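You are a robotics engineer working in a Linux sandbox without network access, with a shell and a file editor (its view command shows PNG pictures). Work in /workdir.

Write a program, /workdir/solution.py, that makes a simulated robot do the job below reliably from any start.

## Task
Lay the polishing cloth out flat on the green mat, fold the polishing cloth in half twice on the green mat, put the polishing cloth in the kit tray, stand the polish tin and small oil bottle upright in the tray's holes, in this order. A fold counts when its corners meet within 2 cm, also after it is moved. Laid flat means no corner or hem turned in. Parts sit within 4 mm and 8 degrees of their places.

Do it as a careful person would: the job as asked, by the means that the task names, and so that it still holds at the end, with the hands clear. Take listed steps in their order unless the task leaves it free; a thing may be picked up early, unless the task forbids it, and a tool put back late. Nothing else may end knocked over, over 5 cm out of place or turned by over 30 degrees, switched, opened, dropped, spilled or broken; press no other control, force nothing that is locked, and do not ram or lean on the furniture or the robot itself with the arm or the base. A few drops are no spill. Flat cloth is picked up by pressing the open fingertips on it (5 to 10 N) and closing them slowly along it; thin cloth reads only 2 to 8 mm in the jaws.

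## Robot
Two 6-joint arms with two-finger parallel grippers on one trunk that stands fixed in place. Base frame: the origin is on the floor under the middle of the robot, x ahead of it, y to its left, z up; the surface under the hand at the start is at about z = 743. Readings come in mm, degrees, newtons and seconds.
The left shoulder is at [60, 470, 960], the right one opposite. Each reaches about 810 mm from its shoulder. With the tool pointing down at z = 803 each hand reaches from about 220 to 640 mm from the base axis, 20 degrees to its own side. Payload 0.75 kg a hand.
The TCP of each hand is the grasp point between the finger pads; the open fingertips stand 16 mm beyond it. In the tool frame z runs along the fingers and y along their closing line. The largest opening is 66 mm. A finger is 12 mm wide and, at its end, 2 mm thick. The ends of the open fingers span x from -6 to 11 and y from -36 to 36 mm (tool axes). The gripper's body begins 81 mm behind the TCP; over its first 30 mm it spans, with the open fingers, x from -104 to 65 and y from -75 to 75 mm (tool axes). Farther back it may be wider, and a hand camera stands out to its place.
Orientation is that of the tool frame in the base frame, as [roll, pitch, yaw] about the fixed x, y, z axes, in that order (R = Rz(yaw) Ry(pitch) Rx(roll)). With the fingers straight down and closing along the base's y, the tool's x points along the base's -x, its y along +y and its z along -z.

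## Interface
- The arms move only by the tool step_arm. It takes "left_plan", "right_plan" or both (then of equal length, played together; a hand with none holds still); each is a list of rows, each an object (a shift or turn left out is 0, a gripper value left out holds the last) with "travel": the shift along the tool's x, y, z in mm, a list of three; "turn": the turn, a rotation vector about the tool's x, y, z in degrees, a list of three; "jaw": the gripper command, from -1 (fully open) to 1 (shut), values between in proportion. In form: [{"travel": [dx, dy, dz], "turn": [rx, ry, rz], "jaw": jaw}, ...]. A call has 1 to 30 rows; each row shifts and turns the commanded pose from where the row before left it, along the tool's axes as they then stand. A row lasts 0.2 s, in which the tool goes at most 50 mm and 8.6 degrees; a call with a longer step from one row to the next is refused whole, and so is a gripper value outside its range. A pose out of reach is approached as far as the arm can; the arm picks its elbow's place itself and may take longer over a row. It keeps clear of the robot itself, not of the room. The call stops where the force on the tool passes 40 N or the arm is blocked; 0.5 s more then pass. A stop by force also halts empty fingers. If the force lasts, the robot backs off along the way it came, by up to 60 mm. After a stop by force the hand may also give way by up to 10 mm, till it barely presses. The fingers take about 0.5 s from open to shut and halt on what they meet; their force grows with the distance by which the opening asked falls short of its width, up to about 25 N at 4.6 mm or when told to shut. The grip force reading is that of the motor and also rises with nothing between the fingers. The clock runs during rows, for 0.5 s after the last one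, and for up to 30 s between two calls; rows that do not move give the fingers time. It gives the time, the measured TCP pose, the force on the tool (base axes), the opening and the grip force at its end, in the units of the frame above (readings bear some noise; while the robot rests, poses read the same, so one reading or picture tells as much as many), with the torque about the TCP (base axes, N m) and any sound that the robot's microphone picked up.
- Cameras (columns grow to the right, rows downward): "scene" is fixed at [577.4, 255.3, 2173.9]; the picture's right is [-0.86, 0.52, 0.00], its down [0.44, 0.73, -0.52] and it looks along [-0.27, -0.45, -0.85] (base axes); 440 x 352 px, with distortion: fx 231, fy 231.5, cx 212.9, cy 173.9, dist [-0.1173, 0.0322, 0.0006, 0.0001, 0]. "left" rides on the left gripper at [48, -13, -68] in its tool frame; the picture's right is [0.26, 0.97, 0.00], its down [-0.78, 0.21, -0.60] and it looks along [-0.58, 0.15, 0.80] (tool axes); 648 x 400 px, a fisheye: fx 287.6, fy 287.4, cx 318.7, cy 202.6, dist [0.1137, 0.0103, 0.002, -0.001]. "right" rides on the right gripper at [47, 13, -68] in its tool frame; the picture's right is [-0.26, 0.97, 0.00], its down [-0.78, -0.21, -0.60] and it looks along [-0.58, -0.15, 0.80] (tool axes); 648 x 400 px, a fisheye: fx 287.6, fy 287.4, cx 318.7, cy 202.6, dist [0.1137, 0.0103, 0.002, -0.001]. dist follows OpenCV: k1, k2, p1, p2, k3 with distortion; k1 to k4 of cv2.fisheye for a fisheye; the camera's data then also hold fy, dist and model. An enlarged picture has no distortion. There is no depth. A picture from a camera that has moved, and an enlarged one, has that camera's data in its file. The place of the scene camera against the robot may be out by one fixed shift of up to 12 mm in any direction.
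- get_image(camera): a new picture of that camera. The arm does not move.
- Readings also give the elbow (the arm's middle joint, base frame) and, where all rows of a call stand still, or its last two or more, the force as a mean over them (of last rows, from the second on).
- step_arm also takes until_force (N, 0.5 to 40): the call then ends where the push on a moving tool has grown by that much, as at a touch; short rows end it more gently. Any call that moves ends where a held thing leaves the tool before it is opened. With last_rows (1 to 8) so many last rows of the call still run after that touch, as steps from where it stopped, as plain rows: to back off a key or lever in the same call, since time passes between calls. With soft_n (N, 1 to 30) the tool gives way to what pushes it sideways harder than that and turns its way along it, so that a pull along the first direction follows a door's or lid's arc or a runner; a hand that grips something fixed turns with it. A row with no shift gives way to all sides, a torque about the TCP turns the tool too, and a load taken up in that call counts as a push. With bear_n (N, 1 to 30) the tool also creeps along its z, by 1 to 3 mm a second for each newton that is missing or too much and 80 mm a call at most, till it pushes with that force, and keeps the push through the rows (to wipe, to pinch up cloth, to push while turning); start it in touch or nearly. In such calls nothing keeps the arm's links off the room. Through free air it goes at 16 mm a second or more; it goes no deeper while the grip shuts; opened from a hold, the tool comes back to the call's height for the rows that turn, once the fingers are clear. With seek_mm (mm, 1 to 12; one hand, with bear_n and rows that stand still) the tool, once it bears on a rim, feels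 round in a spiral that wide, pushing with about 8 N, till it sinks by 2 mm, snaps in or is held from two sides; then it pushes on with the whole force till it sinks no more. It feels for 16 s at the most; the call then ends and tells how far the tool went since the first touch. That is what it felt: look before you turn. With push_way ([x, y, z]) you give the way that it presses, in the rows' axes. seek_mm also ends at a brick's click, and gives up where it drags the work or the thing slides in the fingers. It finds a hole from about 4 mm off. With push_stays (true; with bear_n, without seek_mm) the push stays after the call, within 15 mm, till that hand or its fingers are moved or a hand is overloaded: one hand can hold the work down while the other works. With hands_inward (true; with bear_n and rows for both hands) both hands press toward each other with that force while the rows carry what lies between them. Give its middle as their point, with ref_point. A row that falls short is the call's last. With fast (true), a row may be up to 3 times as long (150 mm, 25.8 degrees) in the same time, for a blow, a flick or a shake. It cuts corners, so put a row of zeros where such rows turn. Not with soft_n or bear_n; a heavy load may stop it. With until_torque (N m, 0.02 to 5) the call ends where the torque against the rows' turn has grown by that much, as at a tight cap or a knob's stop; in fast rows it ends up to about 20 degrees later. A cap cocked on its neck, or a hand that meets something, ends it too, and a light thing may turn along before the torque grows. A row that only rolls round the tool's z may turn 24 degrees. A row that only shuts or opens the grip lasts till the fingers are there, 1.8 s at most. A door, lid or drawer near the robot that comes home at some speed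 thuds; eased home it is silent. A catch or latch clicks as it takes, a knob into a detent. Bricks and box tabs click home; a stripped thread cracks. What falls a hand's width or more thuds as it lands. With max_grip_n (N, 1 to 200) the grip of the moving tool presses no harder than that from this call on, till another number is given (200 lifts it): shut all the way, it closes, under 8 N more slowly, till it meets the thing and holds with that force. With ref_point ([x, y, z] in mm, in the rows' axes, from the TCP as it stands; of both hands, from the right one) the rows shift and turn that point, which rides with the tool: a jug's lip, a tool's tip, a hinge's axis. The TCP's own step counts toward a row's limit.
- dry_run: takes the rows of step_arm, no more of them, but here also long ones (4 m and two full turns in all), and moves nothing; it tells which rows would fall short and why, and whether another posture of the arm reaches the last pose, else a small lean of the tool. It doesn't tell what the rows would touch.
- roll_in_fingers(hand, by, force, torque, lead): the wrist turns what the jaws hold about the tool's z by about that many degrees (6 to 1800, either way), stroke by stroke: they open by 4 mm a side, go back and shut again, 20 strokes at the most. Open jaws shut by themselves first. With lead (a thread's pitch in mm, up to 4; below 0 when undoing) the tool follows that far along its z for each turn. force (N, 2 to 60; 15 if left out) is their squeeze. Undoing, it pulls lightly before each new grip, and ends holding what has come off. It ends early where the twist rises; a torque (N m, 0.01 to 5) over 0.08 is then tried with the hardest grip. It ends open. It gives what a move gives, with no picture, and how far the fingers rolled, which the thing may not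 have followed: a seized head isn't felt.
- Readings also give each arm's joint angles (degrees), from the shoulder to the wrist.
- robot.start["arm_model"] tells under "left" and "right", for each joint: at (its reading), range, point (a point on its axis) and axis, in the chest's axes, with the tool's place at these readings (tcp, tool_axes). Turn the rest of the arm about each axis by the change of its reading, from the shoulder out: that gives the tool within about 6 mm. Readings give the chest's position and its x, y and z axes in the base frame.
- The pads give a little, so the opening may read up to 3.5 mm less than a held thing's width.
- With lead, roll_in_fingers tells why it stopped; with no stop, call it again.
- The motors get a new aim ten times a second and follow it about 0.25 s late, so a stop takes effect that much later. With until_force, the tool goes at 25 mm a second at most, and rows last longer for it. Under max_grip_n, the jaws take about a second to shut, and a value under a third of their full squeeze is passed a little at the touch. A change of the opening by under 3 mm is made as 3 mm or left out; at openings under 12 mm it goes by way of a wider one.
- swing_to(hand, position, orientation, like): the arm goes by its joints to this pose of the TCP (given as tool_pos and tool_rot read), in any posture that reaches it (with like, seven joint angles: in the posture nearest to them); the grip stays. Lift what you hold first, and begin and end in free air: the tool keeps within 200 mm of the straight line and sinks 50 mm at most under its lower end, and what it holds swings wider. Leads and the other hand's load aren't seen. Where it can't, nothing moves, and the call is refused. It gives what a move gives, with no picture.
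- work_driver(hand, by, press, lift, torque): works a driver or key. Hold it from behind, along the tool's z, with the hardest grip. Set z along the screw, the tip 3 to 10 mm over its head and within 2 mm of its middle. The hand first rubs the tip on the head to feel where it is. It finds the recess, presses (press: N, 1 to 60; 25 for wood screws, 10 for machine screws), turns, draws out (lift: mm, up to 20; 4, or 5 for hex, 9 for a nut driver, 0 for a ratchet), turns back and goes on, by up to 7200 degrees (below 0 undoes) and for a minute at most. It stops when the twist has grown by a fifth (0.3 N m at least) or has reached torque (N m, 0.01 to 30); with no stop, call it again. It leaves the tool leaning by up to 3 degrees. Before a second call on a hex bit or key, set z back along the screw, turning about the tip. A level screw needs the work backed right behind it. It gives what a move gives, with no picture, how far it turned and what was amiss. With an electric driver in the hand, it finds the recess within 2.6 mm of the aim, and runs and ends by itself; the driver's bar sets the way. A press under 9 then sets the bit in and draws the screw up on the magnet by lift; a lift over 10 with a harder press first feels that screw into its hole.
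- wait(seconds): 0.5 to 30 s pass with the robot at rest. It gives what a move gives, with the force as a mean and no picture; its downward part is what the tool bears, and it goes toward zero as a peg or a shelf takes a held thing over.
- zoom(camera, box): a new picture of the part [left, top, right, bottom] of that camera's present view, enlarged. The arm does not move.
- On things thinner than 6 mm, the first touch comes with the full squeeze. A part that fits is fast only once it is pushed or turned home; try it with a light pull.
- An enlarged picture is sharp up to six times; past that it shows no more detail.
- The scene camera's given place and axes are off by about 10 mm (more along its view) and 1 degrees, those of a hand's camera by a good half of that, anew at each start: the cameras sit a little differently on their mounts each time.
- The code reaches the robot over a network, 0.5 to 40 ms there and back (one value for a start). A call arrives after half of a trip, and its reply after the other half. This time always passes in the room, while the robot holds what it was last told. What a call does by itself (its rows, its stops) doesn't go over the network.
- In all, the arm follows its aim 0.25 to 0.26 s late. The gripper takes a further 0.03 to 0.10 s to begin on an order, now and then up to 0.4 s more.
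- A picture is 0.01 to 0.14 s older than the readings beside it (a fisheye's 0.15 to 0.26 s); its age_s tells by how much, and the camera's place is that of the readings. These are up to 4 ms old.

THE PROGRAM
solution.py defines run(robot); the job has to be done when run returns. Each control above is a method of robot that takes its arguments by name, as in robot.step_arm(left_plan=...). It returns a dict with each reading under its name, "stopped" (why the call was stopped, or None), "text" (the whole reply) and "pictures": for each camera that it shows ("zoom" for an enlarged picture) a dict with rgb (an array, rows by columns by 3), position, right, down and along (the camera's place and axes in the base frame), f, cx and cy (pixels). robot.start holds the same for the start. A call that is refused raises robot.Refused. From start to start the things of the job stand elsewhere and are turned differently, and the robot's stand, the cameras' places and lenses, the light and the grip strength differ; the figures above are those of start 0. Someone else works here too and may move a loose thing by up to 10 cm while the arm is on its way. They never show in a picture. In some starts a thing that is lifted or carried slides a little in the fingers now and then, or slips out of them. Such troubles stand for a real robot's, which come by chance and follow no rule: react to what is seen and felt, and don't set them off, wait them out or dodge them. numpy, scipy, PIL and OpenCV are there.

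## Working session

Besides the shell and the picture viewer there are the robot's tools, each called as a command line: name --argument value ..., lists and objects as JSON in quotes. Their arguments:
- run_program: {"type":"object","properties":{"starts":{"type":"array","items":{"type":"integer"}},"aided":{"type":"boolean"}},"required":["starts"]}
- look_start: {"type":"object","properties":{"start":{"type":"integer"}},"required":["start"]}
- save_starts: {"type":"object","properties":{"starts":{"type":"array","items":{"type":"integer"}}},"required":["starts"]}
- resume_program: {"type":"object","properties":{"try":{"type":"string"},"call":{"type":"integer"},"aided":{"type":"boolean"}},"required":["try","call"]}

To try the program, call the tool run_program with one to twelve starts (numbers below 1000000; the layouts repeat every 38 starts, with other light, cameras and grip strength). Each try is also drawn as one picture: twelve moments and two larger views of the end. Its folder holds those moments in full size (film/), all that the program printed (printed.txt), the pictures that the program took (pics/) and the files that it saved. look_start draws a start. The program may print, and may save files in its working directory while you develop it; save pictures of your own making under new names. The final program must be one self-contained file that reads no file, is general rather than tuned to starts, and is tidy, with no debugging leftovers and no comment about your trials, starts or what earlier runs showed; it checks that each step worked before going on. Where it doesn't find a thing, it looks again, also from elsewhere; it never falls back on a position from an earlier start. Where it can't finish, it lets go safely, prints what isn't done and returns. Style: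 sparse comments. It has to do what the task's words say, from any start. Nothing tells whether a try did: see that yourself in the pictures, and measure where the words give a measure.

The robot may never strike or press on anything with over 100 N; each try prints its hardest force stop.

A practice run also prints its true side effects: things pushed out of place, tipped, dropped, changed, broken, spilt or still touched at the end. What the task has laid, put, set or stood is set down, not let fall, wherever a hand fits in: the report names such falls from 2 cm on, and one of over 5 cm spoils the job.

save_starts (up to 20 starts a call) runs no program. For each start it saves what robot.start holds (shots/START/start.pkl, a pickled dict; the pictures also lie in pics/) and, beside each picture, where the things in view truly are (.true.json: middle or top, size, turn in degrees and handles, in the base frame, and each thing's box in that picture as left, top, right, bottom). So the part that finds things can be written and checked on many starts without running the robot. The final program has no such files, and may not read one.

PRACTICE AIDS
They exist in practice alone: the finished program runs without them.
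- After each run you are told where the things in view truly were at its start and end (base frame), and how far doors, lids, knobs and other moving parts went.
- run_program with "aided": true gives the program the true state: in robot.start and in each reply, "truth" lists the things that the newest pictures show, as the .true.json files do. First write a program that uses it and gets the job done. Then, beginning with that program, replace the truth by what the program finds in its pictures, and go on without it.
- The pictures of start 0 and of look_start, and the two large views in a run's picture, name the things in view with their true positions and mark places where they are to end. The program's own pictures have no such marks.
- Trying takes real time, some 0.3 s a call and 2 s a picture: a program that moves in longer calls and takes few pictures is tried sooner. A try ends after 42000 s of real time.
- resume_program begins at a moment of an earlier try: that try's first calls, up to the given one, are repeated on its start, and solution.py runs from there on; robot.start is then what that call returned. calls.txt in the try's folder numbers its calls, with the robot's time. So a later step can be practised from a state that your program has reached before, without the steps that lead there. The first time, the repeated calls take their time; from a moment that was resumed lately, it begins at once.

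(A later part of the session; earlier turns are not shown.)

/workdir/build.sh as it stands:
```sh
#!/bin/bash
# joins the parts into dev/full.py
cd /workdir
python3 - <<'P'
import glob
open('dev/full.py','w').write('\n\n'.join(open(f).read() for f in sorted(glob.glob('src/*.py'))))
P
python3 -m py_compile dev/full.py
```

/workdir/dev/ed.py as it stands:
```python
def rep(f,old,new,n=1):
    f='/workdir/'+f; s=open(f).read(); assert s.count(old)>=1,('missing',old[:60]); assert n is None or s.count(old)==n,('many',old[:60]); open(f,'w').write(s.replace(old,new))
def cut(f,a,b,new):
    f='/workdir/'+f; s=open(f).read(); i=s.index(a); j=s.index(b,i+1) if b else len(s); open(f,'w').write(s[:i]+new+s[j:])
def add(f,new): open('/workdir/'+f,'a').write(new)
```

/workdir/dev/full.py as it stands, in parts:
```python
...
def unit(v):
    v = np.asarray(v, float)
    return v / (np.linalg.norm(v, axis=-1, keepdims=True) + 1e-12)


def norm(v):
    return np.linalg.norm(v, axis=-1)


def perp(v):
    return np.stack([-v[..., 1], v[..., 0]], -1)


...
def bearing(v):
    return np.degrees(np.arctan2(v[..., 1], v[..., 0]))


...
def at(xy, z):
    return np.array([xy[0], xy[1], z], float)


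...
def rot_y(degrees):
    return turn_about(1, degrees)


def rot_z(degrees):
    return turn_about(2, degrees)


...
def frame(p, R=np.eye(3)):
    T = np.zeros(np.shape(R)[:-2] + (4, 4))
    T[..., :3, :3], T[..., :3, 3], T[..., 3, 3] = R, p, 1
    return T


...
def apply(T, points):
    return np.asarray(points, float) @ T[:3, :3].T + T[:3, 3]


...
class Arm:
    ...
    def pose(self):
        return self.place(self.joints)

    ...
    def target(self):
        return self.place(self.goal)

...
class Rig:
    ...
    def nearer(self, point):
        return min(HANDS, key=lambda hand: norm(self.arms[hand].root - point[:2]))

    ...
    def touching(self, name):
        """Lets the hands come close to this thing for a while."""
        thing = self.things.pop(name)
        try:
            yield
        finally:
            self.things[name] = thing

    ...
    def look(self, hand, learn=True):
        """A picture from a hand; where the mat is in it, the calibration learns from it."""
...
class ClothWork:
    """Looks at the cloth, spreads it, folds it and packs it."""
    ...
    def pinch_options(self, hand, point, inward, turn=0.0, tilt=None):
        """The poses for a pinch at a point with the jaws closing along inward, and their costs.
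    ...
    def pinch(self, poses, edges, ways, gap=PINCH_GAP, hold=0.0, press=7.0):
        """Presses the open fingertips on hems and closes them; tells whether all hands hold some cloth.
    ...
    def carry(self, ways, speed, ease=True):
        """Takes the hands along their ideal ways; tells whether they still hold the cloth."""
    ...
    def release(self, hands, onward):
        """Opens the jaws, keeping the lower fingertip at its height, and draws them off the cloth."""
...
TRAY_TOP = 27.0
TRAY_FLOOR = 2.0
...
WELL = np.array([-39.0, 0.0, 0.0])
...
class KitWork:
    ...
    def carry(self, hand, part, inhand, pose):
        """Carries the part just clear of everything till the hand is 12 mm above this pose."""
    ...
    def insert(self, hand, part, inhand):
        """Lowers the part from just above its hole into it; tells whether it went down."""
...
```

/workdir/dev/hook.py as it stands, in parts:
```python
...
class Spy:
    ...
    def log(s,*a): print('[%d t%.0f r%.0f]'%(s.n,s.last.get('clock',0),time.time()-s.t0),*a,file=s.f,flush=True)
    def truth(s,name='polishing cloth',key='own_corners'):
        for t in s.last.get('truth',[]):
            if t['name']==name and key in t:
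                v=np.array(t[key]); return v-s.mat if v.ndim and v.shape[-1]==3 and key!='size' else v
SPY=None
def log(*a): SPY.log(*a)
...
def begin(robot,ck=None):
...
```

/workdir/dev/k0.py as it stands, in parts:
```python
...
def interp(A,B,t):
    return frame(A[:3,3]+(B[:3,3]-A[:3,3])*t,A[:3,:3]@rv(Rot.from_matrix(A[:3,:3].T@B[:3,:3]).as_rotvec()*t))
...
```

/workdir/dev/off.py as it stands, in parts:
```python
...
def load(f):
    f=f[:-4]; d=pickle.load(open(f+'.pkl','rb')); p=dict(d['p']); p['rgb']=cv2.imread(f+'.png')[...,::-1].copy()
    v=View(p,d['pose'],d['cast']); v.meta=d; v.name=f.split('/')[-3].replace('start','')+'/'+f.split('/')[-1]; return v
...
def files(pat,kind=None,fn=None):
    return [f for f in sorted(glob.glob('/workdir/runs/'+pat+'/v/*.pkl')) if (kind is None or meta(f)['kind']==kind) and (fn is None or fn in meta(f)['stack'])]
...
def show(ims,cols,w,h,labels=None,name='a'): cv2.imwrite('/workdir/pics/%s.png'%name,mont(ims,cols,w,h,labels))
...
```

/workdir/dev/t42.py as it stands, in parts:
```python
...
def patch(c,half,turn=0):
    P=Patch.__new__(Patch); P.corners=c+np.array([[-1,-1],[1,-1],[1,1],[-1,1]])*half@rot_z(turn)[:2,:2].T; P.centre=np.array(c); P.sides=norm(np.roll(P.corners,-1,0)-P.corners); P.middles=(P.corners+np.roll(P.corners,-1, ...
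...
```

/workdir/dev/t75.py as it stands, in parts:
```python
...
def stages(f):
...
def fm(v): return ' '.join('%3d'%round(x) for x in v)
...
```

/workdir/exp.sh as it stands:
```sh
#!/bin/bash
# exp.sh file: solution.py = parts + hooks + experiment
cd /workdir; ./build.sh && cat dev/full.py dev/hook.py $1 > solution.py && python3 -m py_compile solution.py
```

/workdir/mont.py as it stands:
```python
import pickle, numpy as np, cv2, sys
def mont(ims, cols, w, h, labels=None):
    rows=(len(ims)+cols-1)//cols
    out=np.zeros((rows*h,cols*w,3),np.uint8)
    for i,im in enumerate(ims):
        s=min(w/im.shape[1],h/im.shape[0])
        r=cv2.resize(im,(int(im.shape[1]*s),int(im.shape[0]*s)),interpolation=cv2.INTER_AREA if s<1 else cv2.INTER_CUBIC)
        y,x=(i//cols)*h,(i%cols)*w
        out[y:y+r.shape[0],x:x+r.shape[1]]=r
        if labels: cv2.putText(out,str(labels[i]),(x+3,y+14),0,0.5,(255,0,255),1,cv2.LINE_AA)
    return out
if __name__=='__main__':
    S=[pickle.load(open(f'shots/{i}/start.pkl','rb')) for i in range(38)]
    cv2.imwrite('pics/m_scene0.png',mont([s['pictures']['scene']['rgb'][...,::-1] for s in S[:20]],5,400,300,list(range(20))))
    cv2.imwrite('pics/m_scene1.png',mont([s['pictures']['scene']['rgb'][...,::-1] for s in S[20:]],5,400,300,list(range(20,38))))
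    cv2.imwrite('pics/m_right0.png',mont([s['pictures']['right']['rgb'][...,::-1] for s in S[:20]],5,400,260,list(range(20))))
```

View /workdir/pics/a.png

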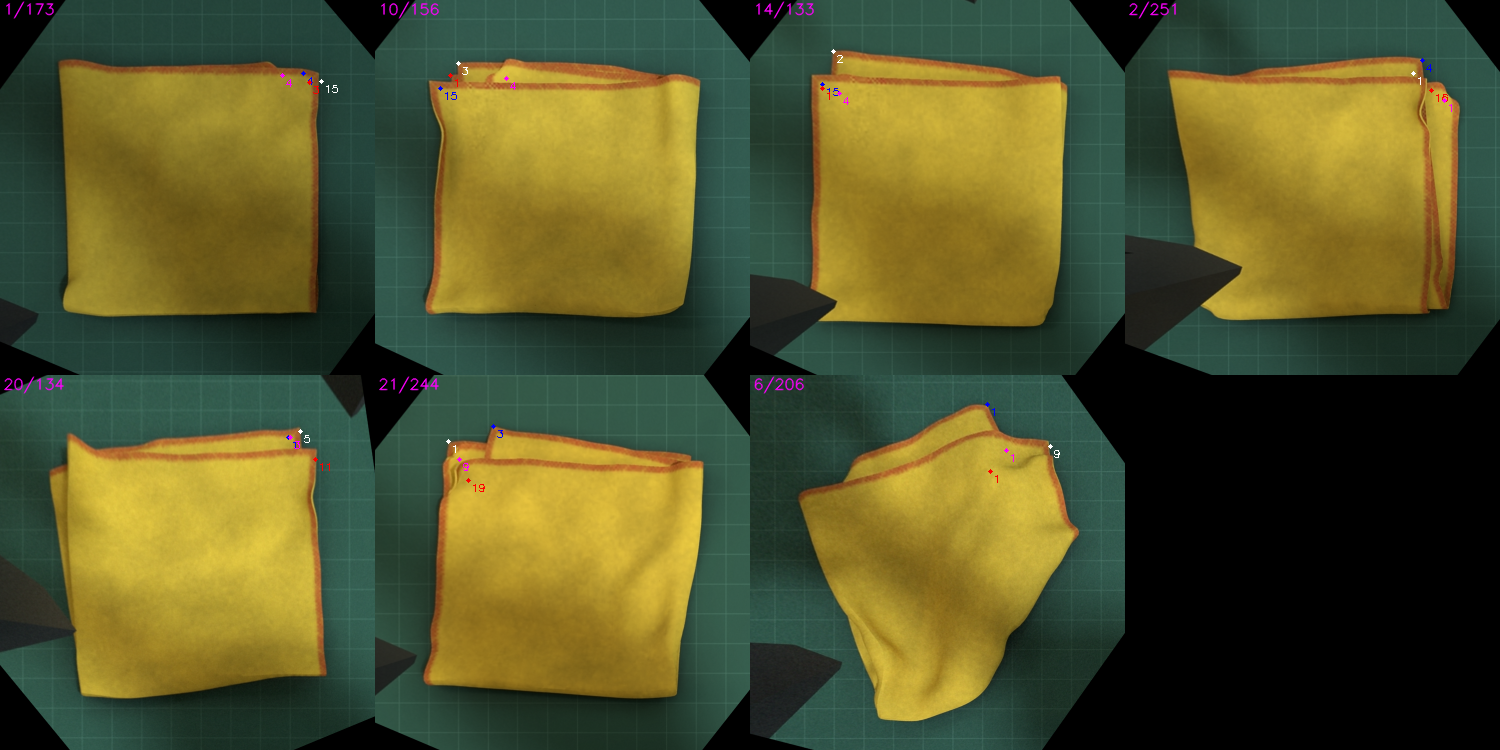

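```bash
cd /workdir; cat > dev/e22.py <<'E'
CK='073_start20/ck_148.pkl'; V=dict(gap=36,depth=4,hold=0,press=7,pitch=0,lift=0)
def stag(tag):
    global ORDER
    SPY.get_image(camera='scene'); C=SPY.truth(); a=SPY.rig.arms['right']
    if tag=='0': ORDER=np.argsort(C[:,2]); u=np.array([1,0.])
    else: u=unit(a.pose[:2,1]); u*=np.sign(u@(C.mean(0)-a.pose[:3,3])[:2])
    D=C[ORDER]-at(C.mean(0),0); print(tag,(D[:,:2]@u).round(),(D[:,:2]@perp(u)).round(),D[:,2],'%.0f'%norm(D[:,None]-D).max(),a.gap)
    if tag!='0': SPY.rig.look('right',False)
def pack(self, patch, tray):
        rig, well = self.rig, apply(tray, WELL)[:2]
        hand = rig.nearer(well); stag('0')
        side = np.argmax(patch.inward[:, 0])
        edge, inward = patch.middles[side], patch.inward[side]
        poses, costs = self.pinch_options(hand, edge + V['depth'] * inward, inward, 90, 0)
        if not len(poses) or not self.pinch({hand: poses[np.argmin(costs)]}, {hand: edge}, {hand: inward[None]}, V['gap'],V['hold'],V['press']):
            return False
        stag('pinched')
        grip = rot_z(-bearing(-inward)) @ self.arms[hand].target[:3, :3]
        across = tray[:2, 1] * np.sign(tray[:2, 1] @ (well - patch.centre))
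        bends = np.array([patch.centre, patch.centre - 70 * inward, well - 0.85 * norm(well - patch.centre) * across, well - 120 * across, well])
        track = BPoly(bends[:, None], [0, 1])
        share = np.linspace(0, 1, 12)[1:]
        ahead = unit(track(share, 1))
        points = track(share) + (norm(edge - patch.centre) - 14) * ahead
        heights = np.interp((points - well) @ across, [-190, -135, -40, 45], [35, TRAY_TOP + 33, TRAY_TOP + 28, TRAY_FLOOR + 16])
        way=frame(np.c_[points, heights], rot_z(bearing(ahead)) @ rot_y(V['pitch']) @ grip)
        with rig.touching("tray"):
            for w in (way[:5],way[5:]):
                laid = self.carry({hand: w}, 70); stag('way')
            self.release([hand], 0.4 * across); stag('released')
        return laid
@guarded
def run(robot):
    global SNAP
    SNAP=False
    rig=begin(robot,CK); W=ClothWork(rig); pack(W,SPY.extra['P'],SPY.extra['tray'])
E
./exp.sh dev/e22.py
```

```text
(no output)
```

resume_program --try "073_start20" --call 148 --aided true

```text
start 20: the program ran to its end; ended at 255 s after 26 calls; force stops 0; side effects: none; picture: runs/074_start20/film.png
truly, at the start (base frame, mm): polishing cloth middle [432.0, 46.0, 760.0], its own corners [[352.0, 112.0, 744.0], [425.0, 29.0, 744.0], [572.0, 14.0, 744.0], [357.0, 48.0, 753.0]], 21% lying open; green mat top [443.0, 81.0, 743.0], turned -90.0 degrees; kit tray top [364.0, -304.0, 745.0], turned -90.0 degrees; polish tin middle [618.0, 404.0, 754.0], turned -167.0 degrees; small oil bottle middle [300.0, 378.0, 777.0], turned -22.0 degrees; kit tray middle [403.0, -304.0, 755.0], turned -90.0 degrees
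truly, at the end (base frame, mm): polishing cloth middle [368.0, -296.0, 750.0], its own corners [[443.0, -214.0, 746.0], [456.0, -246.0, 754.0], [450.0, -212.0, 751.0], [444.0, -216.0, 748.0]], 27% lying open; green mat top [443.0, 81.0, 743.0], turned -90.0 degrees; kit tray top [364.0, -304.0, 745.0], turned -90.0 degrees; polish tin middle [618.0, 404.0, 754.0], turned -167.0 degrees; small oil bottle middle [300.0, 378.0, 777.0], turned -22.0 degrees; kit tray middle [403.0, -304.0, 755.0], turned -90.0 degrees; teal dowel middle [352.0, -649.0, 783.0], turned -90.0 degrees; dowel holder middle [428.0, -649.0, 751.0], turned -90.0 degrees
0 [  3.   3.   7. -12.] [  7.   6.  -1. -11.] [ 1.  3.  5. 11.] 25 65.9
pinched [  4.   4.   7. -15.] [  6.   6.  -1. -11.] [ 1.  3.  5. 10.] 27 2.0
way [  8.   7.   7. -22.] [ 4.  3. -4. -4.] [ 1.  3.  5. 11.] 32 2.0
way [  8.   6.  11. -25.] [ 5.  4. -2. -8.] [ 3.  5.  8. 11.] 37 2.0
released [  8.   6.  10. -24.] [ 5.  4. -2. -8.] [ 3.  5.  8. 11.] 35 25.7
```

```bash
cd /workdir/dev; cat > t70.py <<'E'
from off import *
fs=[f for p in sys.argv[1].split(',') for f in files(p,'look',sys.argv[2])]
V=[load(f) for f in fs]
show([v.rgb[:300,100:548,::-1] for v in V],4,448,300,[v.name for v in V])
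E
python3 t70.py '074*' stag
```

```text
(no output)
```

View /workdir/pics/a.png

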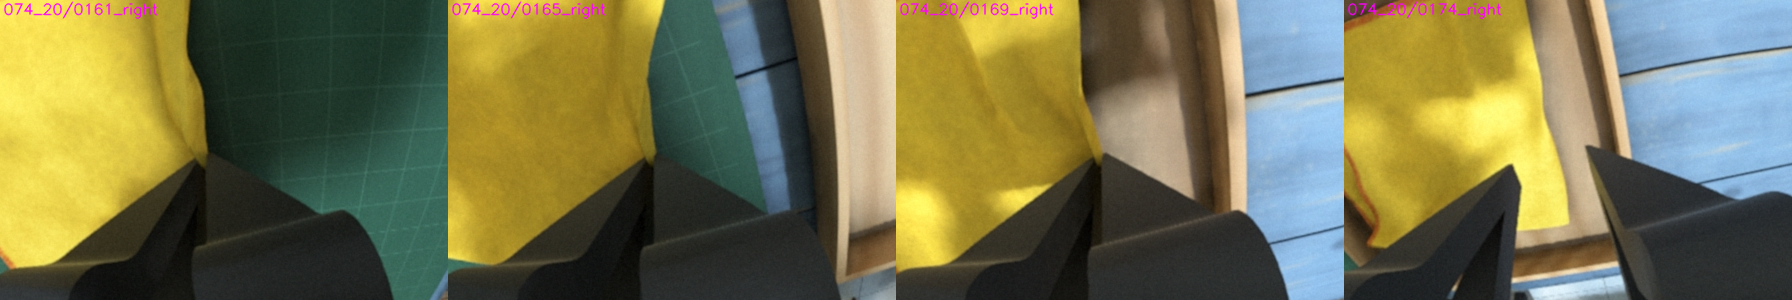

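```bash
cd /workdir; sed -i 's/V=dict(.*)$/V=dict(gap=26,depth=1,hold=0,press=7,pitch=0)/' dev/e22.py; ./exp.sh dev/e22.py
```

```text
(no output)
```

resume_program --try "073_start20" --call 148 --aided true

```text
start 20: the program ran to its end; ended at 280 s after 48 calls; force stops 0; side effects: none; picture: runs/075_start20/film.png
truly, at the start (base frame, mm): polishing cloth middle [432.0, 46.0, 760.0], its own corners [[352.0, 112.0, 744.0], [425.0, 29.0, 744.0], [572.0, 14.0, 744.0], [357.0, 48.0, 753.0]], 21% lying open; green mat top [443.0, 81.0, 743.0], turned -90.0 degrees; kit tray top [364.0, -304.0, 745.0], turned -90.0 degrees; polish tin middle [618.0, 404.0, 754.0], turned -167.0 degrees; small oil bottle middle [300.0, 378.0, 777.0], turned -22.0 degrees; kit tray middle [403.0, -304.0, 755.0], turned -90.0 degrees
truly, at the end (base frame, mm): polishing cloth middle [380.0, -294.0, 750.0], its own corners [[470.0, -229.0, 746.0], [473.0, -265.0, 764.0], [473.0, -228.0, 761.0], [471.0, -231.0, 748.0]], 27% lying open; green mat top [443.0, 81.0, 743.0], turned -90.0 degrees; kit tray top [364.0, -304.0, 745.0], turned -90.0 degrees; polish tin middle [618.0, 404.0, 754.0], turned -167.0 degrees; small oil bottle middle [300.0, 378.0, 777.0], turned -22.0 degrees; kit tray middle [403.0, -304.0, 755.0], turned -90.0 degrees; dowel holder middle [428.0, -649.0, 751.0], turned -90.0 degrees
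0 [  3.   3.   7. -12.] [  7.   6.  -1. -11.] [ 1.  3.  5. 11.] 25 65.9
pinched [  5.   4.   8. -18.] [  6.   6.  -2. -10.] [ 1.  3.  5. 10.] 30 1.6
way [  7.   7.   7. -22.] [ 3.  3. -5. -1.] [ 1.  3.  5. 12.] 32 1.2
way [ 10.   7.  11. -27.] [ 2.  1. -1. -1.] [ 3.  5. 18. 21.] 41 1.2
released [  9.   7.  10. -27.] [ 2.  1. -1. -1.] [ 3.  5. 18. 21.] 40 26.1
```

```bash
cd /workdir; sed -i 's/V=dict(.*)$/V=dict(gap=36,depth=4,hold=5,press=2,pitch=0)/' dev/e22.py; ./exp.sh dev/e22.py
```

```text
(no output)
```

resume_program --try "073_start20" --call 148 --aided true

```text
start 20: the program ran to its end; ended at 254 s after 26 calls; force stops 0; side effects: none; picture: runs/076_start20/film.png
truly, at the start (base frame, mm): polishing cloth middle [432.0, 46.0, 760.0], its own corners [[352.0, 112.0, 744.0], [425.0, 29.0, 744.0], [572.0, 14.0, 744.0], [357.0, 48.0, 753.0]], 21% lying open; green mat top [443.0, 81.0, 743.0], turned -90.0 degrees; kit tray top [364.0, -304.0, 745.0], turned -90.0 degrees; polish tin middle [618.0, 404.0, 754.0], turned -167.0 degrees; small oil bottle middle [300.0, 378.0, 777.0], turned -22.0 degrees; kit tray middle [403.0, -304.0, 755.0], turned -90.0 degrees
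truly, at the end (base frame, mm): polishing cloth middle [384.0, -88.0, 747.0], its own corners [[476.0, -30.0, 744.0], [487.0, -58.0, 754.0], [485.0, -29.0, 748.0], [477.0, -30.0, 746.0]], 27% lying open; green mat top [443.0, 81.0, 743.0], turned -90.0 degrees; kit tray top [364.0, -304.0, 745.0], turned -90.0 degrees; polish tin middle [618.0, 404.0, 754.0], turned -167.0 degrees; small oil bottle middle [300.0, 378.0, 777.0], turned -22.0 degrees; kit tray middle [403.0, -304.0, 755.0], turned -90.0 degrees; teal dowel middle [352.0, -649.0, 783.0], turned -90.0 degrees; dowel holder middle [428.0, -649.0, 751.0], turned -90.0 degrees
0 [  3.   3.   7. -12.] [  7.   6.  -1. -11.] [ 1.  3.  5. 11.] 25 65.9
pinched [  4.   4.   7. -15.] [  7.   6.  -2. -10.] [ 1.  3.  5. 11.] 27 4.7
way [  8.   7.   7. -22.] [ 4.  4. -4. -4.] [ 1.  3.  5. 11.] 32 4.7
way [  7.   7.   8. -21.] [ 5.  4. -4. -6.] [ 1.  3.  5. 11.] 32 4.3
released [  7.   7.   8. -21.] [ 5.  4. -4. -6.] [ 1.  3.  5. 11.] 32 26.5
```

```bash
cd /workdir/dev; cat > t76.py <<'E'
from t75 import *
for f in sorted(glob.glob('/workdir/runs/07[12]*/log.txt')+glob.glob('/workdir/runs/068*/log.txt')):
    S={k:C for k,n,C in stages(f)}
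    if 'packed' in S and 'packet' in S:
        o=np.argsort(S['packet'][:,2]+S['packed'][:,2]); a,b=S['packet'][o],S['packed'][o]; a=a-a.mean(0); b=b-b.mean(0); b=np.c_[b[:,1],-b[:,0]]
        print(f.split('/')[-2],fm(a[:,0]),'->',fm(b[:,0]-a[:,0]),'|',fm(b[:,1]-a[:,1]),[l.split('pinch')[1][:22] for l in open(f) if '] pinch' in l][-1])
E
python3 t76.py; cd ..; sed -i 's/V=dict(.*)$/V=dict(gap=48,depth=10,hold=0,press=10,pitch=0)/' dev/e22.py; ./exp.sh dev/e22.py
```

```text
068_start0 -22  -3  28  -2 ->  67  47 -70 -43 |  45  31 -59 -17  (True, [66.0, 2.0], [
068_start10 -39  35 -13  17 ->  90 -74 -27  10 |  80 -26 -78  22  (True, [65.7, 1.9], [
068_start11 -10  14  -2  -2 ->  11   6   0 -17 |  30 -20  -6  -4  (True, [66.0, 1.9], [
068_start2 -14  11   6  -2 ->  13  -7  -1  -5 |  24 -12  -8  -4  (True, [65.8, 2.0], [
068_start20  -9  -5  18  -3 ->  13   0  -7  -6 |   3   7 -12   3  (True, [65.9, 2.7], [
068_start21 -14 -15   1  28 ->  15  -8  -3  -4 |  12  10  -2 -22  (True, [65.6, 2.2], [
068_start26 -37  14  16   7 ->  21   2  -8 -15 |  19 -12  -6  -1  (True, [66.0, 1.8], [
068_start3  -2   7  -9   4 ->   8  -3  -1  -5 |   2   2   1  -4  (True, [65.8, 2.2], [
068_start7 -15  18  -8   6 ->  10  -6   6  -8 |  10 -13   7  -5  (True, [66.1, 1.9], [
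071_start0  -4 -15   0  19 ->   4   6  -8   0 |   0   2   1  -4  (True, [65.6, 2.2], [
071_start10  -3  -1  -5   8 ->   2  -1   0   0 |  -1   0   0   0  (True, [66.0, 1.8], [
071_start11  -6   6  -6   6 ->   8   0  -4  -4 |   0   0   1   0  (True, [66.0, 2.8], [
071_start14  -5  -3  11  -3 ->   1   5  -3  -2 |  -1   6  -3  -2  (True, [65.9, 3.0], [
071_start20   0  16  -2 -14 ->  12   8   7 -28 |  -1   1   4  -3  (True, [65.5, 2.0], [
071_start21 -15   3  -9  21 ->   6 -10   5   0 |   1   4   1  -7  (True, [66.0, 1.9], [
071_start26 -10   2  -2   8 ->   2   2  -6   1 |   0   2   0  -2  (True, [65.9, 1.9], [
071_start3   8   2 -11   1 ->   6   5  -6  -5 |  -2  -1   1   2  (True, [65.8, 2.0], [
071_start8  -8  22  -2 -12 ->   5   5   3 -14 |  -2   0   0   2  (True, [65.9, 1.9], [
072_start3  -6   4   6  -4 ->   2   1   1  -3 |   1  -1   1  -1  (True, [66.0, 2.0], [
```

resume_program --try "073_start20" --call 148 --aided true

```text
start 20: the program ran to its end; ended at 254 s after 26 calls; force stops 0; side effects: none; picture: runs/077_start20/film.png
truly, at the start (base frame, mm): polishing cloth middle [432.0, 46.0, 760.0], its own corners [[352.0, 112.0, 744.0], [425.0, 29.0, 744.0], [572.0, 14.0, 744.0], [357.0, 48.0, 753.0]], 21% lying open; green mat top [443.0, 81.0, 743.0], turned -90.0 degrees; kit tray top [364.0, -304.0, 745.0], turned -90.0 degrees; polish tin middle [618.0, 404.0, 754.0], turned -167.0 degrees; small oil bottle middle [300.0, 378.0, 777.0], turned -22.0 degrees; kit tray middle [403.0, -304.0, 755.0], turned -90.0 degrees
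truly, at the end (base frame, mm): polishing cloth middle [369.0, -312.0, 750.0], its own corners [[448.0, -232.0, 747.0], [463.0, -264.0, 755.0], [457.0, -238.0, 751.0], [449.0, -241.0, 749.0]], 26% lying open; green mat top [443.0, 81.0, 743.0], turned -90.0 degrees; kit tray top [364.0, -304.0, 745.0], turned -90.0 degrees; polish tin middle [618.0, 404.0, 754.0], turned -167.0 degrees; small oil bottle middle [300.0, 378.0, 777.0], turned -22.0 degrees; kit tray middle [403.0, -304.0, 755.0], turned -90.0 degrees; teal dowel middle [352.0, -649.0, 783.0], turned -90.0 degrees; dowel holder middle [428.0, -649.0, 751.0], turned -90.0 degrees
0 [  3.   3.   7. -12.] [  7.   6.  -1. -11.] [ 1.  3.  5. 11.] 25 65.9
pinched [  4.   4.   7. -15.] [ 6.  5. -2. -9.] [ 1.  3.  5. 11.] 27 2.7
way [  6.   5.   7. -17.] [ 5.  4. -3. -6.] [ 1.  3.  5. 12.] 28 3.1
way [ 12.   2.   6. -21.] [ 6.  5. -3. -8.] [ 4.  6.  9. 13.] 37 2.7
released [ 12.   3.   6. -20.] [ 6.  5. -3. -9.] [ 4.  6.  8. 12.] 36 26.1
```

```bash
cd /workdir; python3 - <<'E'
import sys; sys.path.insert(0,'dev')
from ed import *
rep('dev/e22.py','''        with rig.touching("tray"):
            for w in (way[:5],way[5:]):''','''        legs=(way[:5],way[5:])
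        if V.get('hang'):
            L=norm(edge - patch.centre)-V['depth']-V['gap']/2+4
            legs=[frame(np.array([at(edge+inward*d,z) for d,z in((40,70),(90,150),(100,200))]),np.array([rot_z(bearing(-inward))@grip]*3)),
                  frame(at(well+(L-175)*across,200),rot_z(bearing(across))@grip),
                  np.array([frame(at(well+(L-d)*across,z),rot_z(bearing(across))@grip) for d,z in ((178,145),(125,112),(38,40),(0,16))])]
        with rig.touching("tray"):
            for w in legs:''')
E
sed -i 's/V=dict(.*)$/V=dict(gap=48,depth=10,hold=0,press=10,pitch=0,hang=1)/' dev/e22.py; ./exp.sh dev/e22.py
```

```text
(no output)
```

resume_program --try "073_start20" --call 148 --aided true

```text
start 20: the program ran to its end; ended at 260 s after 30 calls; force stops 0; side effects: none; picture: runs/078_start20/film.png
truly, at the start (base frame, mm): polishing cloth middle [432.0, 46.0, 760.0], its own corners [[352.0, 112.0, 744.0], [425.0, 29.0, 744.0], [572.0, 14.0, 744.0], [357.0, 48.0, 753.0]], 21% lying open; green mat top [443.0, 81.0, 743.0], turned -90.0 degrees; kit tray top [364.0, -304.0, 745.0], turned -90.0 degrees; polish tin middle [618.0, 404.0, 754.0], turned -167.0 degrees; small oil bottle middle [300.0, 378.0, 777.0], turned -22.0 degrees; kit tray middle [403.0, -304.0, 755.0], turned -90.0 degrees
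truly, at the end (base frame, mm): polishing cloth middle [370.0, -293.0, 753.0], its own corners [[401.0, -211.0, 746.0], [463.0, -251.0, 750.0], [463.0, -223.0, 747.0], [457.0, -229.0, 746.0]], 24% lying open; green mat top [443.0, 81.0, 743.0], turned -90.0 degrees; kit tray top [364.0, -304.0, 745.0], turned -90.0 degrees; polish tin middle [618.0, 404.0, 754.0], turned -167.0 degrees; small oil bottle middle [300.0, 378.0, 777.0], turned -22.0 degrees; kit tray middle [403.0, -304.0, 755.0], turned -90.0 degrees; dowel holder middle [428.0, -649.0, 751.0], turned -90.0 degrees
0 [  3.   3.   7. -12.] [  7.   6.  -1. -11.] [ 1.  3.  5. 11.] 25 65.9
pinched [  4.   3.   6. -14.] [  6.   5.  -2. -10.] [ 1.  3.  5. 12.] 26 2.7
way [-17.  -0.   6.  11.] [-2.  4. -0. -1.] [31. 41. 35. 58.] 39 2.7
way [ 22.  -4.  -6. -13.] [-10.  -4.   5.  10.] [45. 51. 46. 71.] 48 3.1
way [ 17.  -1.   5. -20.] [ 44. -12. -16. -16.] [3. 3. 4. 7.] 70 3.1
released [ 18.  -1.   5. -23.] [ 45. -11. -17. -17.] [3. 3. 4. 7.] 74 25.7
```

```bash
cd /workdir/dev; python3 t70.py '077*,078*' stag
```

```text
(no output)
```

View /workdir/pics/a.png

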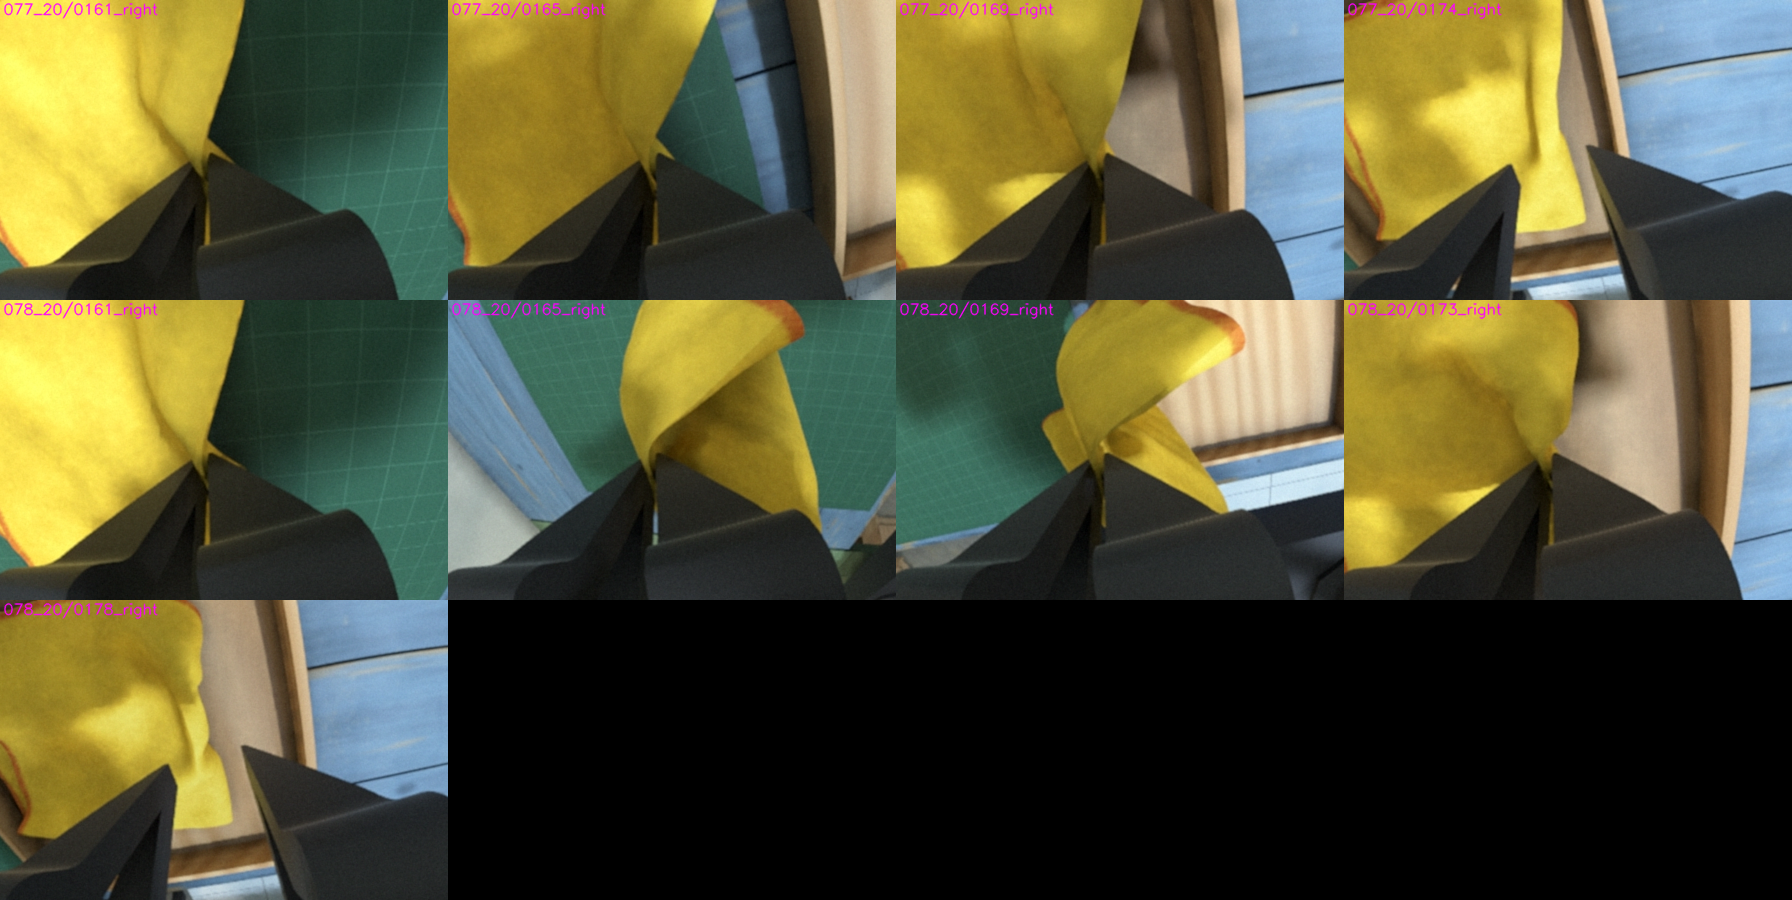

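```bash
cd /workdir; sed -i 's/V=dict(.*)$/V=dict(gap=48,depth=10,hold=0,press=10,pitch=0,speed=180,lift=0)/; s/self.carry({hand: w}, 70)/self.carry({hand: w}, V["speed"])/; s/\[35, TRAY_TOP + 33, TRAY_TOP + 28,/[35+V["lift"]\/2, TRAY_TOP + 33+V["lift"], TRAY_TOP + 28+V["lift"],/' dev/e22.py; ./exp.sh dev/e22.py
```

```text
(no output)
```

resume_program --try "073_start20" --call 148 --aided true

```text
start 20: the program ran to its end; ended at 252 s after 26 calls; force stops 0; side effects: none; picture: runs/079_start20/film.png
truly, at the start (base frame, mm): polishing cloth middle [432.0, 46.0, 760.0], its own corners [[352.0, 112.0, 744.0], [425.0, 29.0, 744.0], [572.0, 14.0, 744.0], [357.0, 48.0, 753.0]], 21% lying open; green mat top [443.0, 81.0, 743.0], turned -90.0 degrees; kit tray top [364.0, -304.0, 745.0], turned -90.0 degrees; polish tin middle [618.0, 404.0, 754.0], turned -167.0 degrees; small oil bottle middle [300.0, 378.0, 777.0], turned -22.0 degrees; kit tray middle [403.0, -304.0, 755.0], turned -90.0 degrees
truly, at the end (base frame, mm): polishing cloth middle [371.0, -312.0, 750.0], its own corners [[454.0, -238.0, 746.0], [467.0, -268.0, 755.0], [463.0, -242.0, 750.0], [456.0, -247.0, 748.0]], 26% lying open; green mat top [443.0, 81.0, 743.0], turned -90.0 degrees; kit tray top [364.0, -304.0, 745.0], turned -90.0 degrees; polish tin middle [618.0, 404.0, 754.0], turned -167.0 degrees; small oil bottle middle [300.0, 378.0, 777.0], turned -22.0 degrees; kit tray middle [403.0, -304.0, 755.0], turned -90.0 degrees; teal dowel middle [352.0, -649.0, 783.0], turned -90.0 degrees; dowel holder middle [428.0, -649.0, 751.0], turned -90.0 degrees
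0 [  3.   3.   7. -12.] [  7.   6.  -1. -11.] [ 1.  3.  5. 11.] 25 65.9
pinched [  4.   4.   7. -14.] [  6.   5.  -2. -10.] [ 1.  3.  5. 10.] 26 3.1
way [  6.   5.   7. -17.] [ 5.  5. -3. -7.] [ 1.  3.  5. 12.] 28 3.1
way [ 11.   2.   6. -20.] [ 6.  4. -3. -7.] [ 3.  5.  7. 12.] 35 3.1
released [ 11.   2.   7. -19.] [ 6.  4. -3. -7.] [ 3.  5.  7. 12.] 34 26.1
```

```bash
cd /workdir; sed -i 's/V=dict(.*)$/V=dict(gap=48,depth=10,hold=0,press=10,pitch=0,speed=70,lift=-18)/' dev/e22.py; ./exp.sh dev/e22.py
```

```text
(no output)
```

resume_program --try "073_start20" --call 148 --aided true

```text
start 20: the program ran to its end; ended at 255 s after 26 calls; force stops 0; side effects: none; picture: runs/080_start20/film.png
truly, at the start (base frame, mm): polishing cloth middle [432.0, 46.0, 760.0], its own corners [[352.0, 112.0, 744.0], [425.0, 29.0, 744.0], [572.0, 14.0, 744.0], [357.0, 48.0, 753.0]], 21% lying open; green mat top [443.0, 81.0, 743.0], turned -90.0 degrees; kit tray top [364.0, -304.0, 745.0], turned -90.0 degrees; polish tin middle [618.0, 404.0, 754.0], turned -167.0 degrees; small oil bottle middle [300.0, 378.0, 777.0], turned -22.0 degrees; kit tray middle [403.0, -304.0, 755.0], turned -90.0 degrees
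truly, at the end (base frame, mm): polishing cloth middle [366.0, -311.0, 749.0], its own corners [[442.0, -227.0, 747.0], [458.0, -258.0, 755.0], [449.0, -231.0, 751.0], [442.0, -237.0, 749.0]], 26% lying open; green mat top [443.0, 81.0, 743.0], turned -90.0 degrees; kit tray top [364.0, -304.0, 745.0], turned -90.0 degrees; polish tin middle [618.0, 404.0, 754.0], turned -167.0 degrees; small oil bottle middle [300.0, 378.0, 777.0], turned -22.0 degrees; kit tray middle [403.0, -304.0, 755.0], turned -90.0 degrees; teal dowel middle [352.0, -649.0, 783.0], turned -90.0 degrees; dowel holder middle [428.0, -649.0, 751.0], turned -90.0 degrees
0 [  3.   3.   7. -12.] [  7.   6.  -1. -11.] [ 1.  3.  5. 11.] 25 65.9
pinched [  4.   4.   6. -15.] [  6.   5.  -2. -10.] [ 1.  3.  5. 11.] 27 2.7
way [  6.   5.   7. -18.] [ 5.  5. -3. -8.] [ 1.  3.  5. 10.] 29 2.7
way [ 11.   2.   7. -20.] [  5.   6.  -1. -10.] [ 4.  6.  9. 12.] 35 2.7
released [ 11.   1.   7. -20.] [  6.   6.  -1. -10.] [ 4.  6.  8. 12.] 36 25.7
```

```bash
cd /workdir; sed -i 's/V=dict(.*)$/V=dict(gap=48,depth=10,hold=0,press=10,pitch=0,speed=120,lift=45)/; s/\[-190, -135, -40, 45\]/[-190, -110, 5, 62]/' dev/e22.py; ./exp.sh dev/e22.py
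```

```text
(no output)
```

resume_program --try "073_start20" --call 148 --aided true

```text
start 20: the program ran to its end; ended at 252 s after 26 calls; force stops 0; side effects: none; picture: runs/081_start20/film.png
truly, at the start (base frame, mm): polishing cloth middle [432.0, 46.0, 760.0], its own corners [[352.0, 112.0, 744.0], [425.0, 29.0, 744.0], [572.0, 14.0, 744.0], [357.0, 48.0, 753.0]], 21% lying open; green mat top [443.0, 81.0, 743.0], turned -90.0 degrees; kit tray top [364.0, -304.0, 745.0], turned -90.0 degrees; polish tin middle [618.0, 404.0, 754.0], turned -167.0 degrees; small oil bottle middle [300.0, 378.0, 777.0], turned -22.0 degrees; kit tray middle [403.0, -304.0, 755.0], turned -90.0 degrees
truly, at the end (base frame, mm): polishing cloth middle [367.0, -313.0, 750.0], its own corners [[439.0, -225.0, 746.0], [454.0, -252.0, 755.0], [447.0, -228.0, 750.0], [441.0, -235.0, 748.0]], 26% lying open; green mat top [443.0, 81.0, 743.0], turned -90.0 degrees; kit tray top [364.0, -304.0, 745.0], turned -90.0 degrees; polish tin middle [618.0, 404.0, 754.0], turned -167.0 degrees; small oil bottle middle [300.0, 378.0, 777.0], turned -22.0 degrees; kit tray middle [403.0, -304.0, 755.0], turned -90.0 degrees; teal dowel middle [352.0, -649.0, 783.0], turned -90.0 degrees; dowel holder middle [428.0, -649.0, 751.0], turned -90.0 degrees
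0 [  3.   3.   7. -12.] [  7.   6.  -1. -11.] [ 1.  3.  5. 11.] 25 65.9
pinched [  3.   3.   7. -13.] [  6.   5.  -1. -11.] [ 1.  3.  5. 11.] 26 2.7
way [  4.   3.   7. -15.] [ 6.  5. -2. -9.] [ 1.  3.  5. 12.] 27 2.7
way [ 10.   0.   7. -17.] [ 6.  5. -2. -8.] [ 3.  5.  7. 12.] 33 2.7
released [ 10.  -0.   7. -17.] [ 6.  4. -2. -9.] [ 3.  5.  7. 12.] 32 26.1
```

```bash
cd /workdir; sed -i 's/V=dict(.*)$/V=dict(gap=48,depth=10,hold=0,press=10,pitch=np.r_[-10,-20,[-35]*8,-15],speed=120,lift=45)/' dev/e22.py; ./exp.sh dev/e22.py
```

```text
(no output)
```

resume_program --try "073_start20" --call 148 --aided true

```text
start 20: the program ran to its end; ended at 253 s after 26 calls; force stops 0; side effects: none; picture: runs/082_start20/film.png
truly, at the start (base frame, mm): polishing cloth middle [432.0, 46.0, 760.0], its own corners [[352.0, 112.0, 744.0], [425.0, 29.0, 744.0], [572.0, 14.0, 744.0], [357.0, 48.0, 753.0]], 21% lying open; green mat top [443.0, 81.0, 743.0], turned -90.0 degrees; kit tray top [364.0, -304.0, 745.0], turned -90.0 degrees; polish tin middle [618.0, 404.0, 754.0], turned -167.0 degrees; small oil bottle middle [300.0, 378.0, 777.0], turned -22.0 degrees; kit tray middle [403.0, -304.0, 755.0], turned -90.0 degrees
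truly, at the end (base frame, mm): polishing cloth middle [368.0, -312.0, 750.0], its own corners [[446.0, -234.0, 746.0], [460.0, -259.0, 755.0], [454.0, -234.0, 750.0], [447.0, -241.0, 748.0]], 26% lying open; green mat top [443.0, 81.0, 743.0], turned -90.0 degrees; kit tray top [364.0, -304.0, 745.0], turned -90.0 degrees; polish tin middle [618.0, 404.0, 754.0], turned -167.0 degrees; small oil bottle middle [300.0, 378.0, 777.0], turned -22.0 degrees; kit tray middle [403.0, -304.0, 755.0], turned -90.0 degrees; teal dowel middle [352.0, -649.0, 783.0], turned -90.0 degrees; teal dowel middle [390.0, -649.0, 783.0], turned -90.0 degrees; teal dowel middle [428.0, -649.0, 783.0], turned -90.0 degrees; dowel holder middle [428.0, -649.0, 751.0], turned -90.0 degrees; teal dowel middle [466.0, -649.0, 783.0], turned -90.0 degrees
0 [  3.   3.   7. -12.] [  7.   6.  -1. -11.] [ 1.  3.  5. 11.] 25 65.9
pinched [  4.   4.   7. -15.] [ 6.  5. -2. -9.] [ 1.  3.  5. 10.] 26 2.7
way [  5.   4.   6. -15.] [ 5.  5. -3. -7.] [ 1.  3.  5. 11.] 26 3.1
way [  8.   1.   8. -18.] [ 6.  5. -2. -8.] [ 3.  5.  7. 12.] 30 3.1
released [  8.   1.   8. -17.] [ 6.  5. -2. -8.] [ 3.  5.  7. 12.] 30 26.1
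```

```bash
cd /workdir; sed -i 's/V=dict(.*)$/V=dict(gap=62,depth=17,hold=0,press=10,pitch=0,speed=120,lift=45)/' dev/e22.py; ./exp.sh dev/e22.py
```

```text
(no output)
```

resume_program --try "073_start20" --call 148 --aided true

```text
start 20: the program ran to its end; ended at 253 s after 26 calls; force stops 0; side effects: none; picture: runs/083_start20/film.png
truly, at the start (base frame, mm): polishing cloth middle [432.0, 46.0, 760.0], its own corners [[352.0, 112.0, 744.0], [425.0, 29.0, 744.0], [572.0, 14.0, 744.0], [357.0, 48.0, 753.0]], 21% lying open; green mat top [443.0, 81.0, 743.0], turned -90.0 degrees; kit tray top [364.0, -304.0, 745.0], turned -90.0 degrees; polish tin middle [618.0, 404.0, 754.0], turned -167.0 degrees; small oil bottle middle [300.0, 378.0, 777.0], turned -22.0 degrees; kit tray middle [403.0, -304.0, 755.0], turned -90.0 degrees
truly, at the end (base frame, mm): polishing cloth middle [363.0, -324.0, 751.0], its own corners [[428.0, -233.0, 746.0], [451.0, -269.0, 754.0], [437.0, -236.0, 750.0], [429.0, -241.0, 748.0]], 26% lying open; green mat top [443.0, 81.0, 743.0], turned -90.0 degrees; kit tray top [364.0, -304.0, 745.0], turned -90.0 degrees; polish tin middle [618.0, 404.0, 754.0], turned -167.0 degrees; small oil bottle middle [300.0, 378.0, 777.0], turned -22.0 degrees; kit tray middle [403.0, -304.0, 755.0], turned -90.0 degrees; teal dowel middle [352.0, -649.0, 783.0], turned -90.0 degrees; dowel holder middle [428.0, -649.0, 751.0], turned -90.0 degrees
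0 [  3.   3.   7. -12.] [  7.   6.  -1. -11.] [ 1.  3.  5. 11.] 25 65.9
pinched [  4.   4.   8. -15.] [  6.   6.  -1. -11.] [ 1.  3.  5. 10.] 26 6.2
way [  6.   5.   8. -20.] [  6.   6.  -2. -11.] [ 1.  3.  5. 11.] 33 3.5
way [ 12.   4.   9. -25.] [  8.   7.  -1. -15.] [ 3.  5.  7. 11.] 44 3.5
released [ 12.   4.   9. -24.] [  8.   7.  -1. -15.] [ 3.  5.  7. 11.] 43 26.1
```

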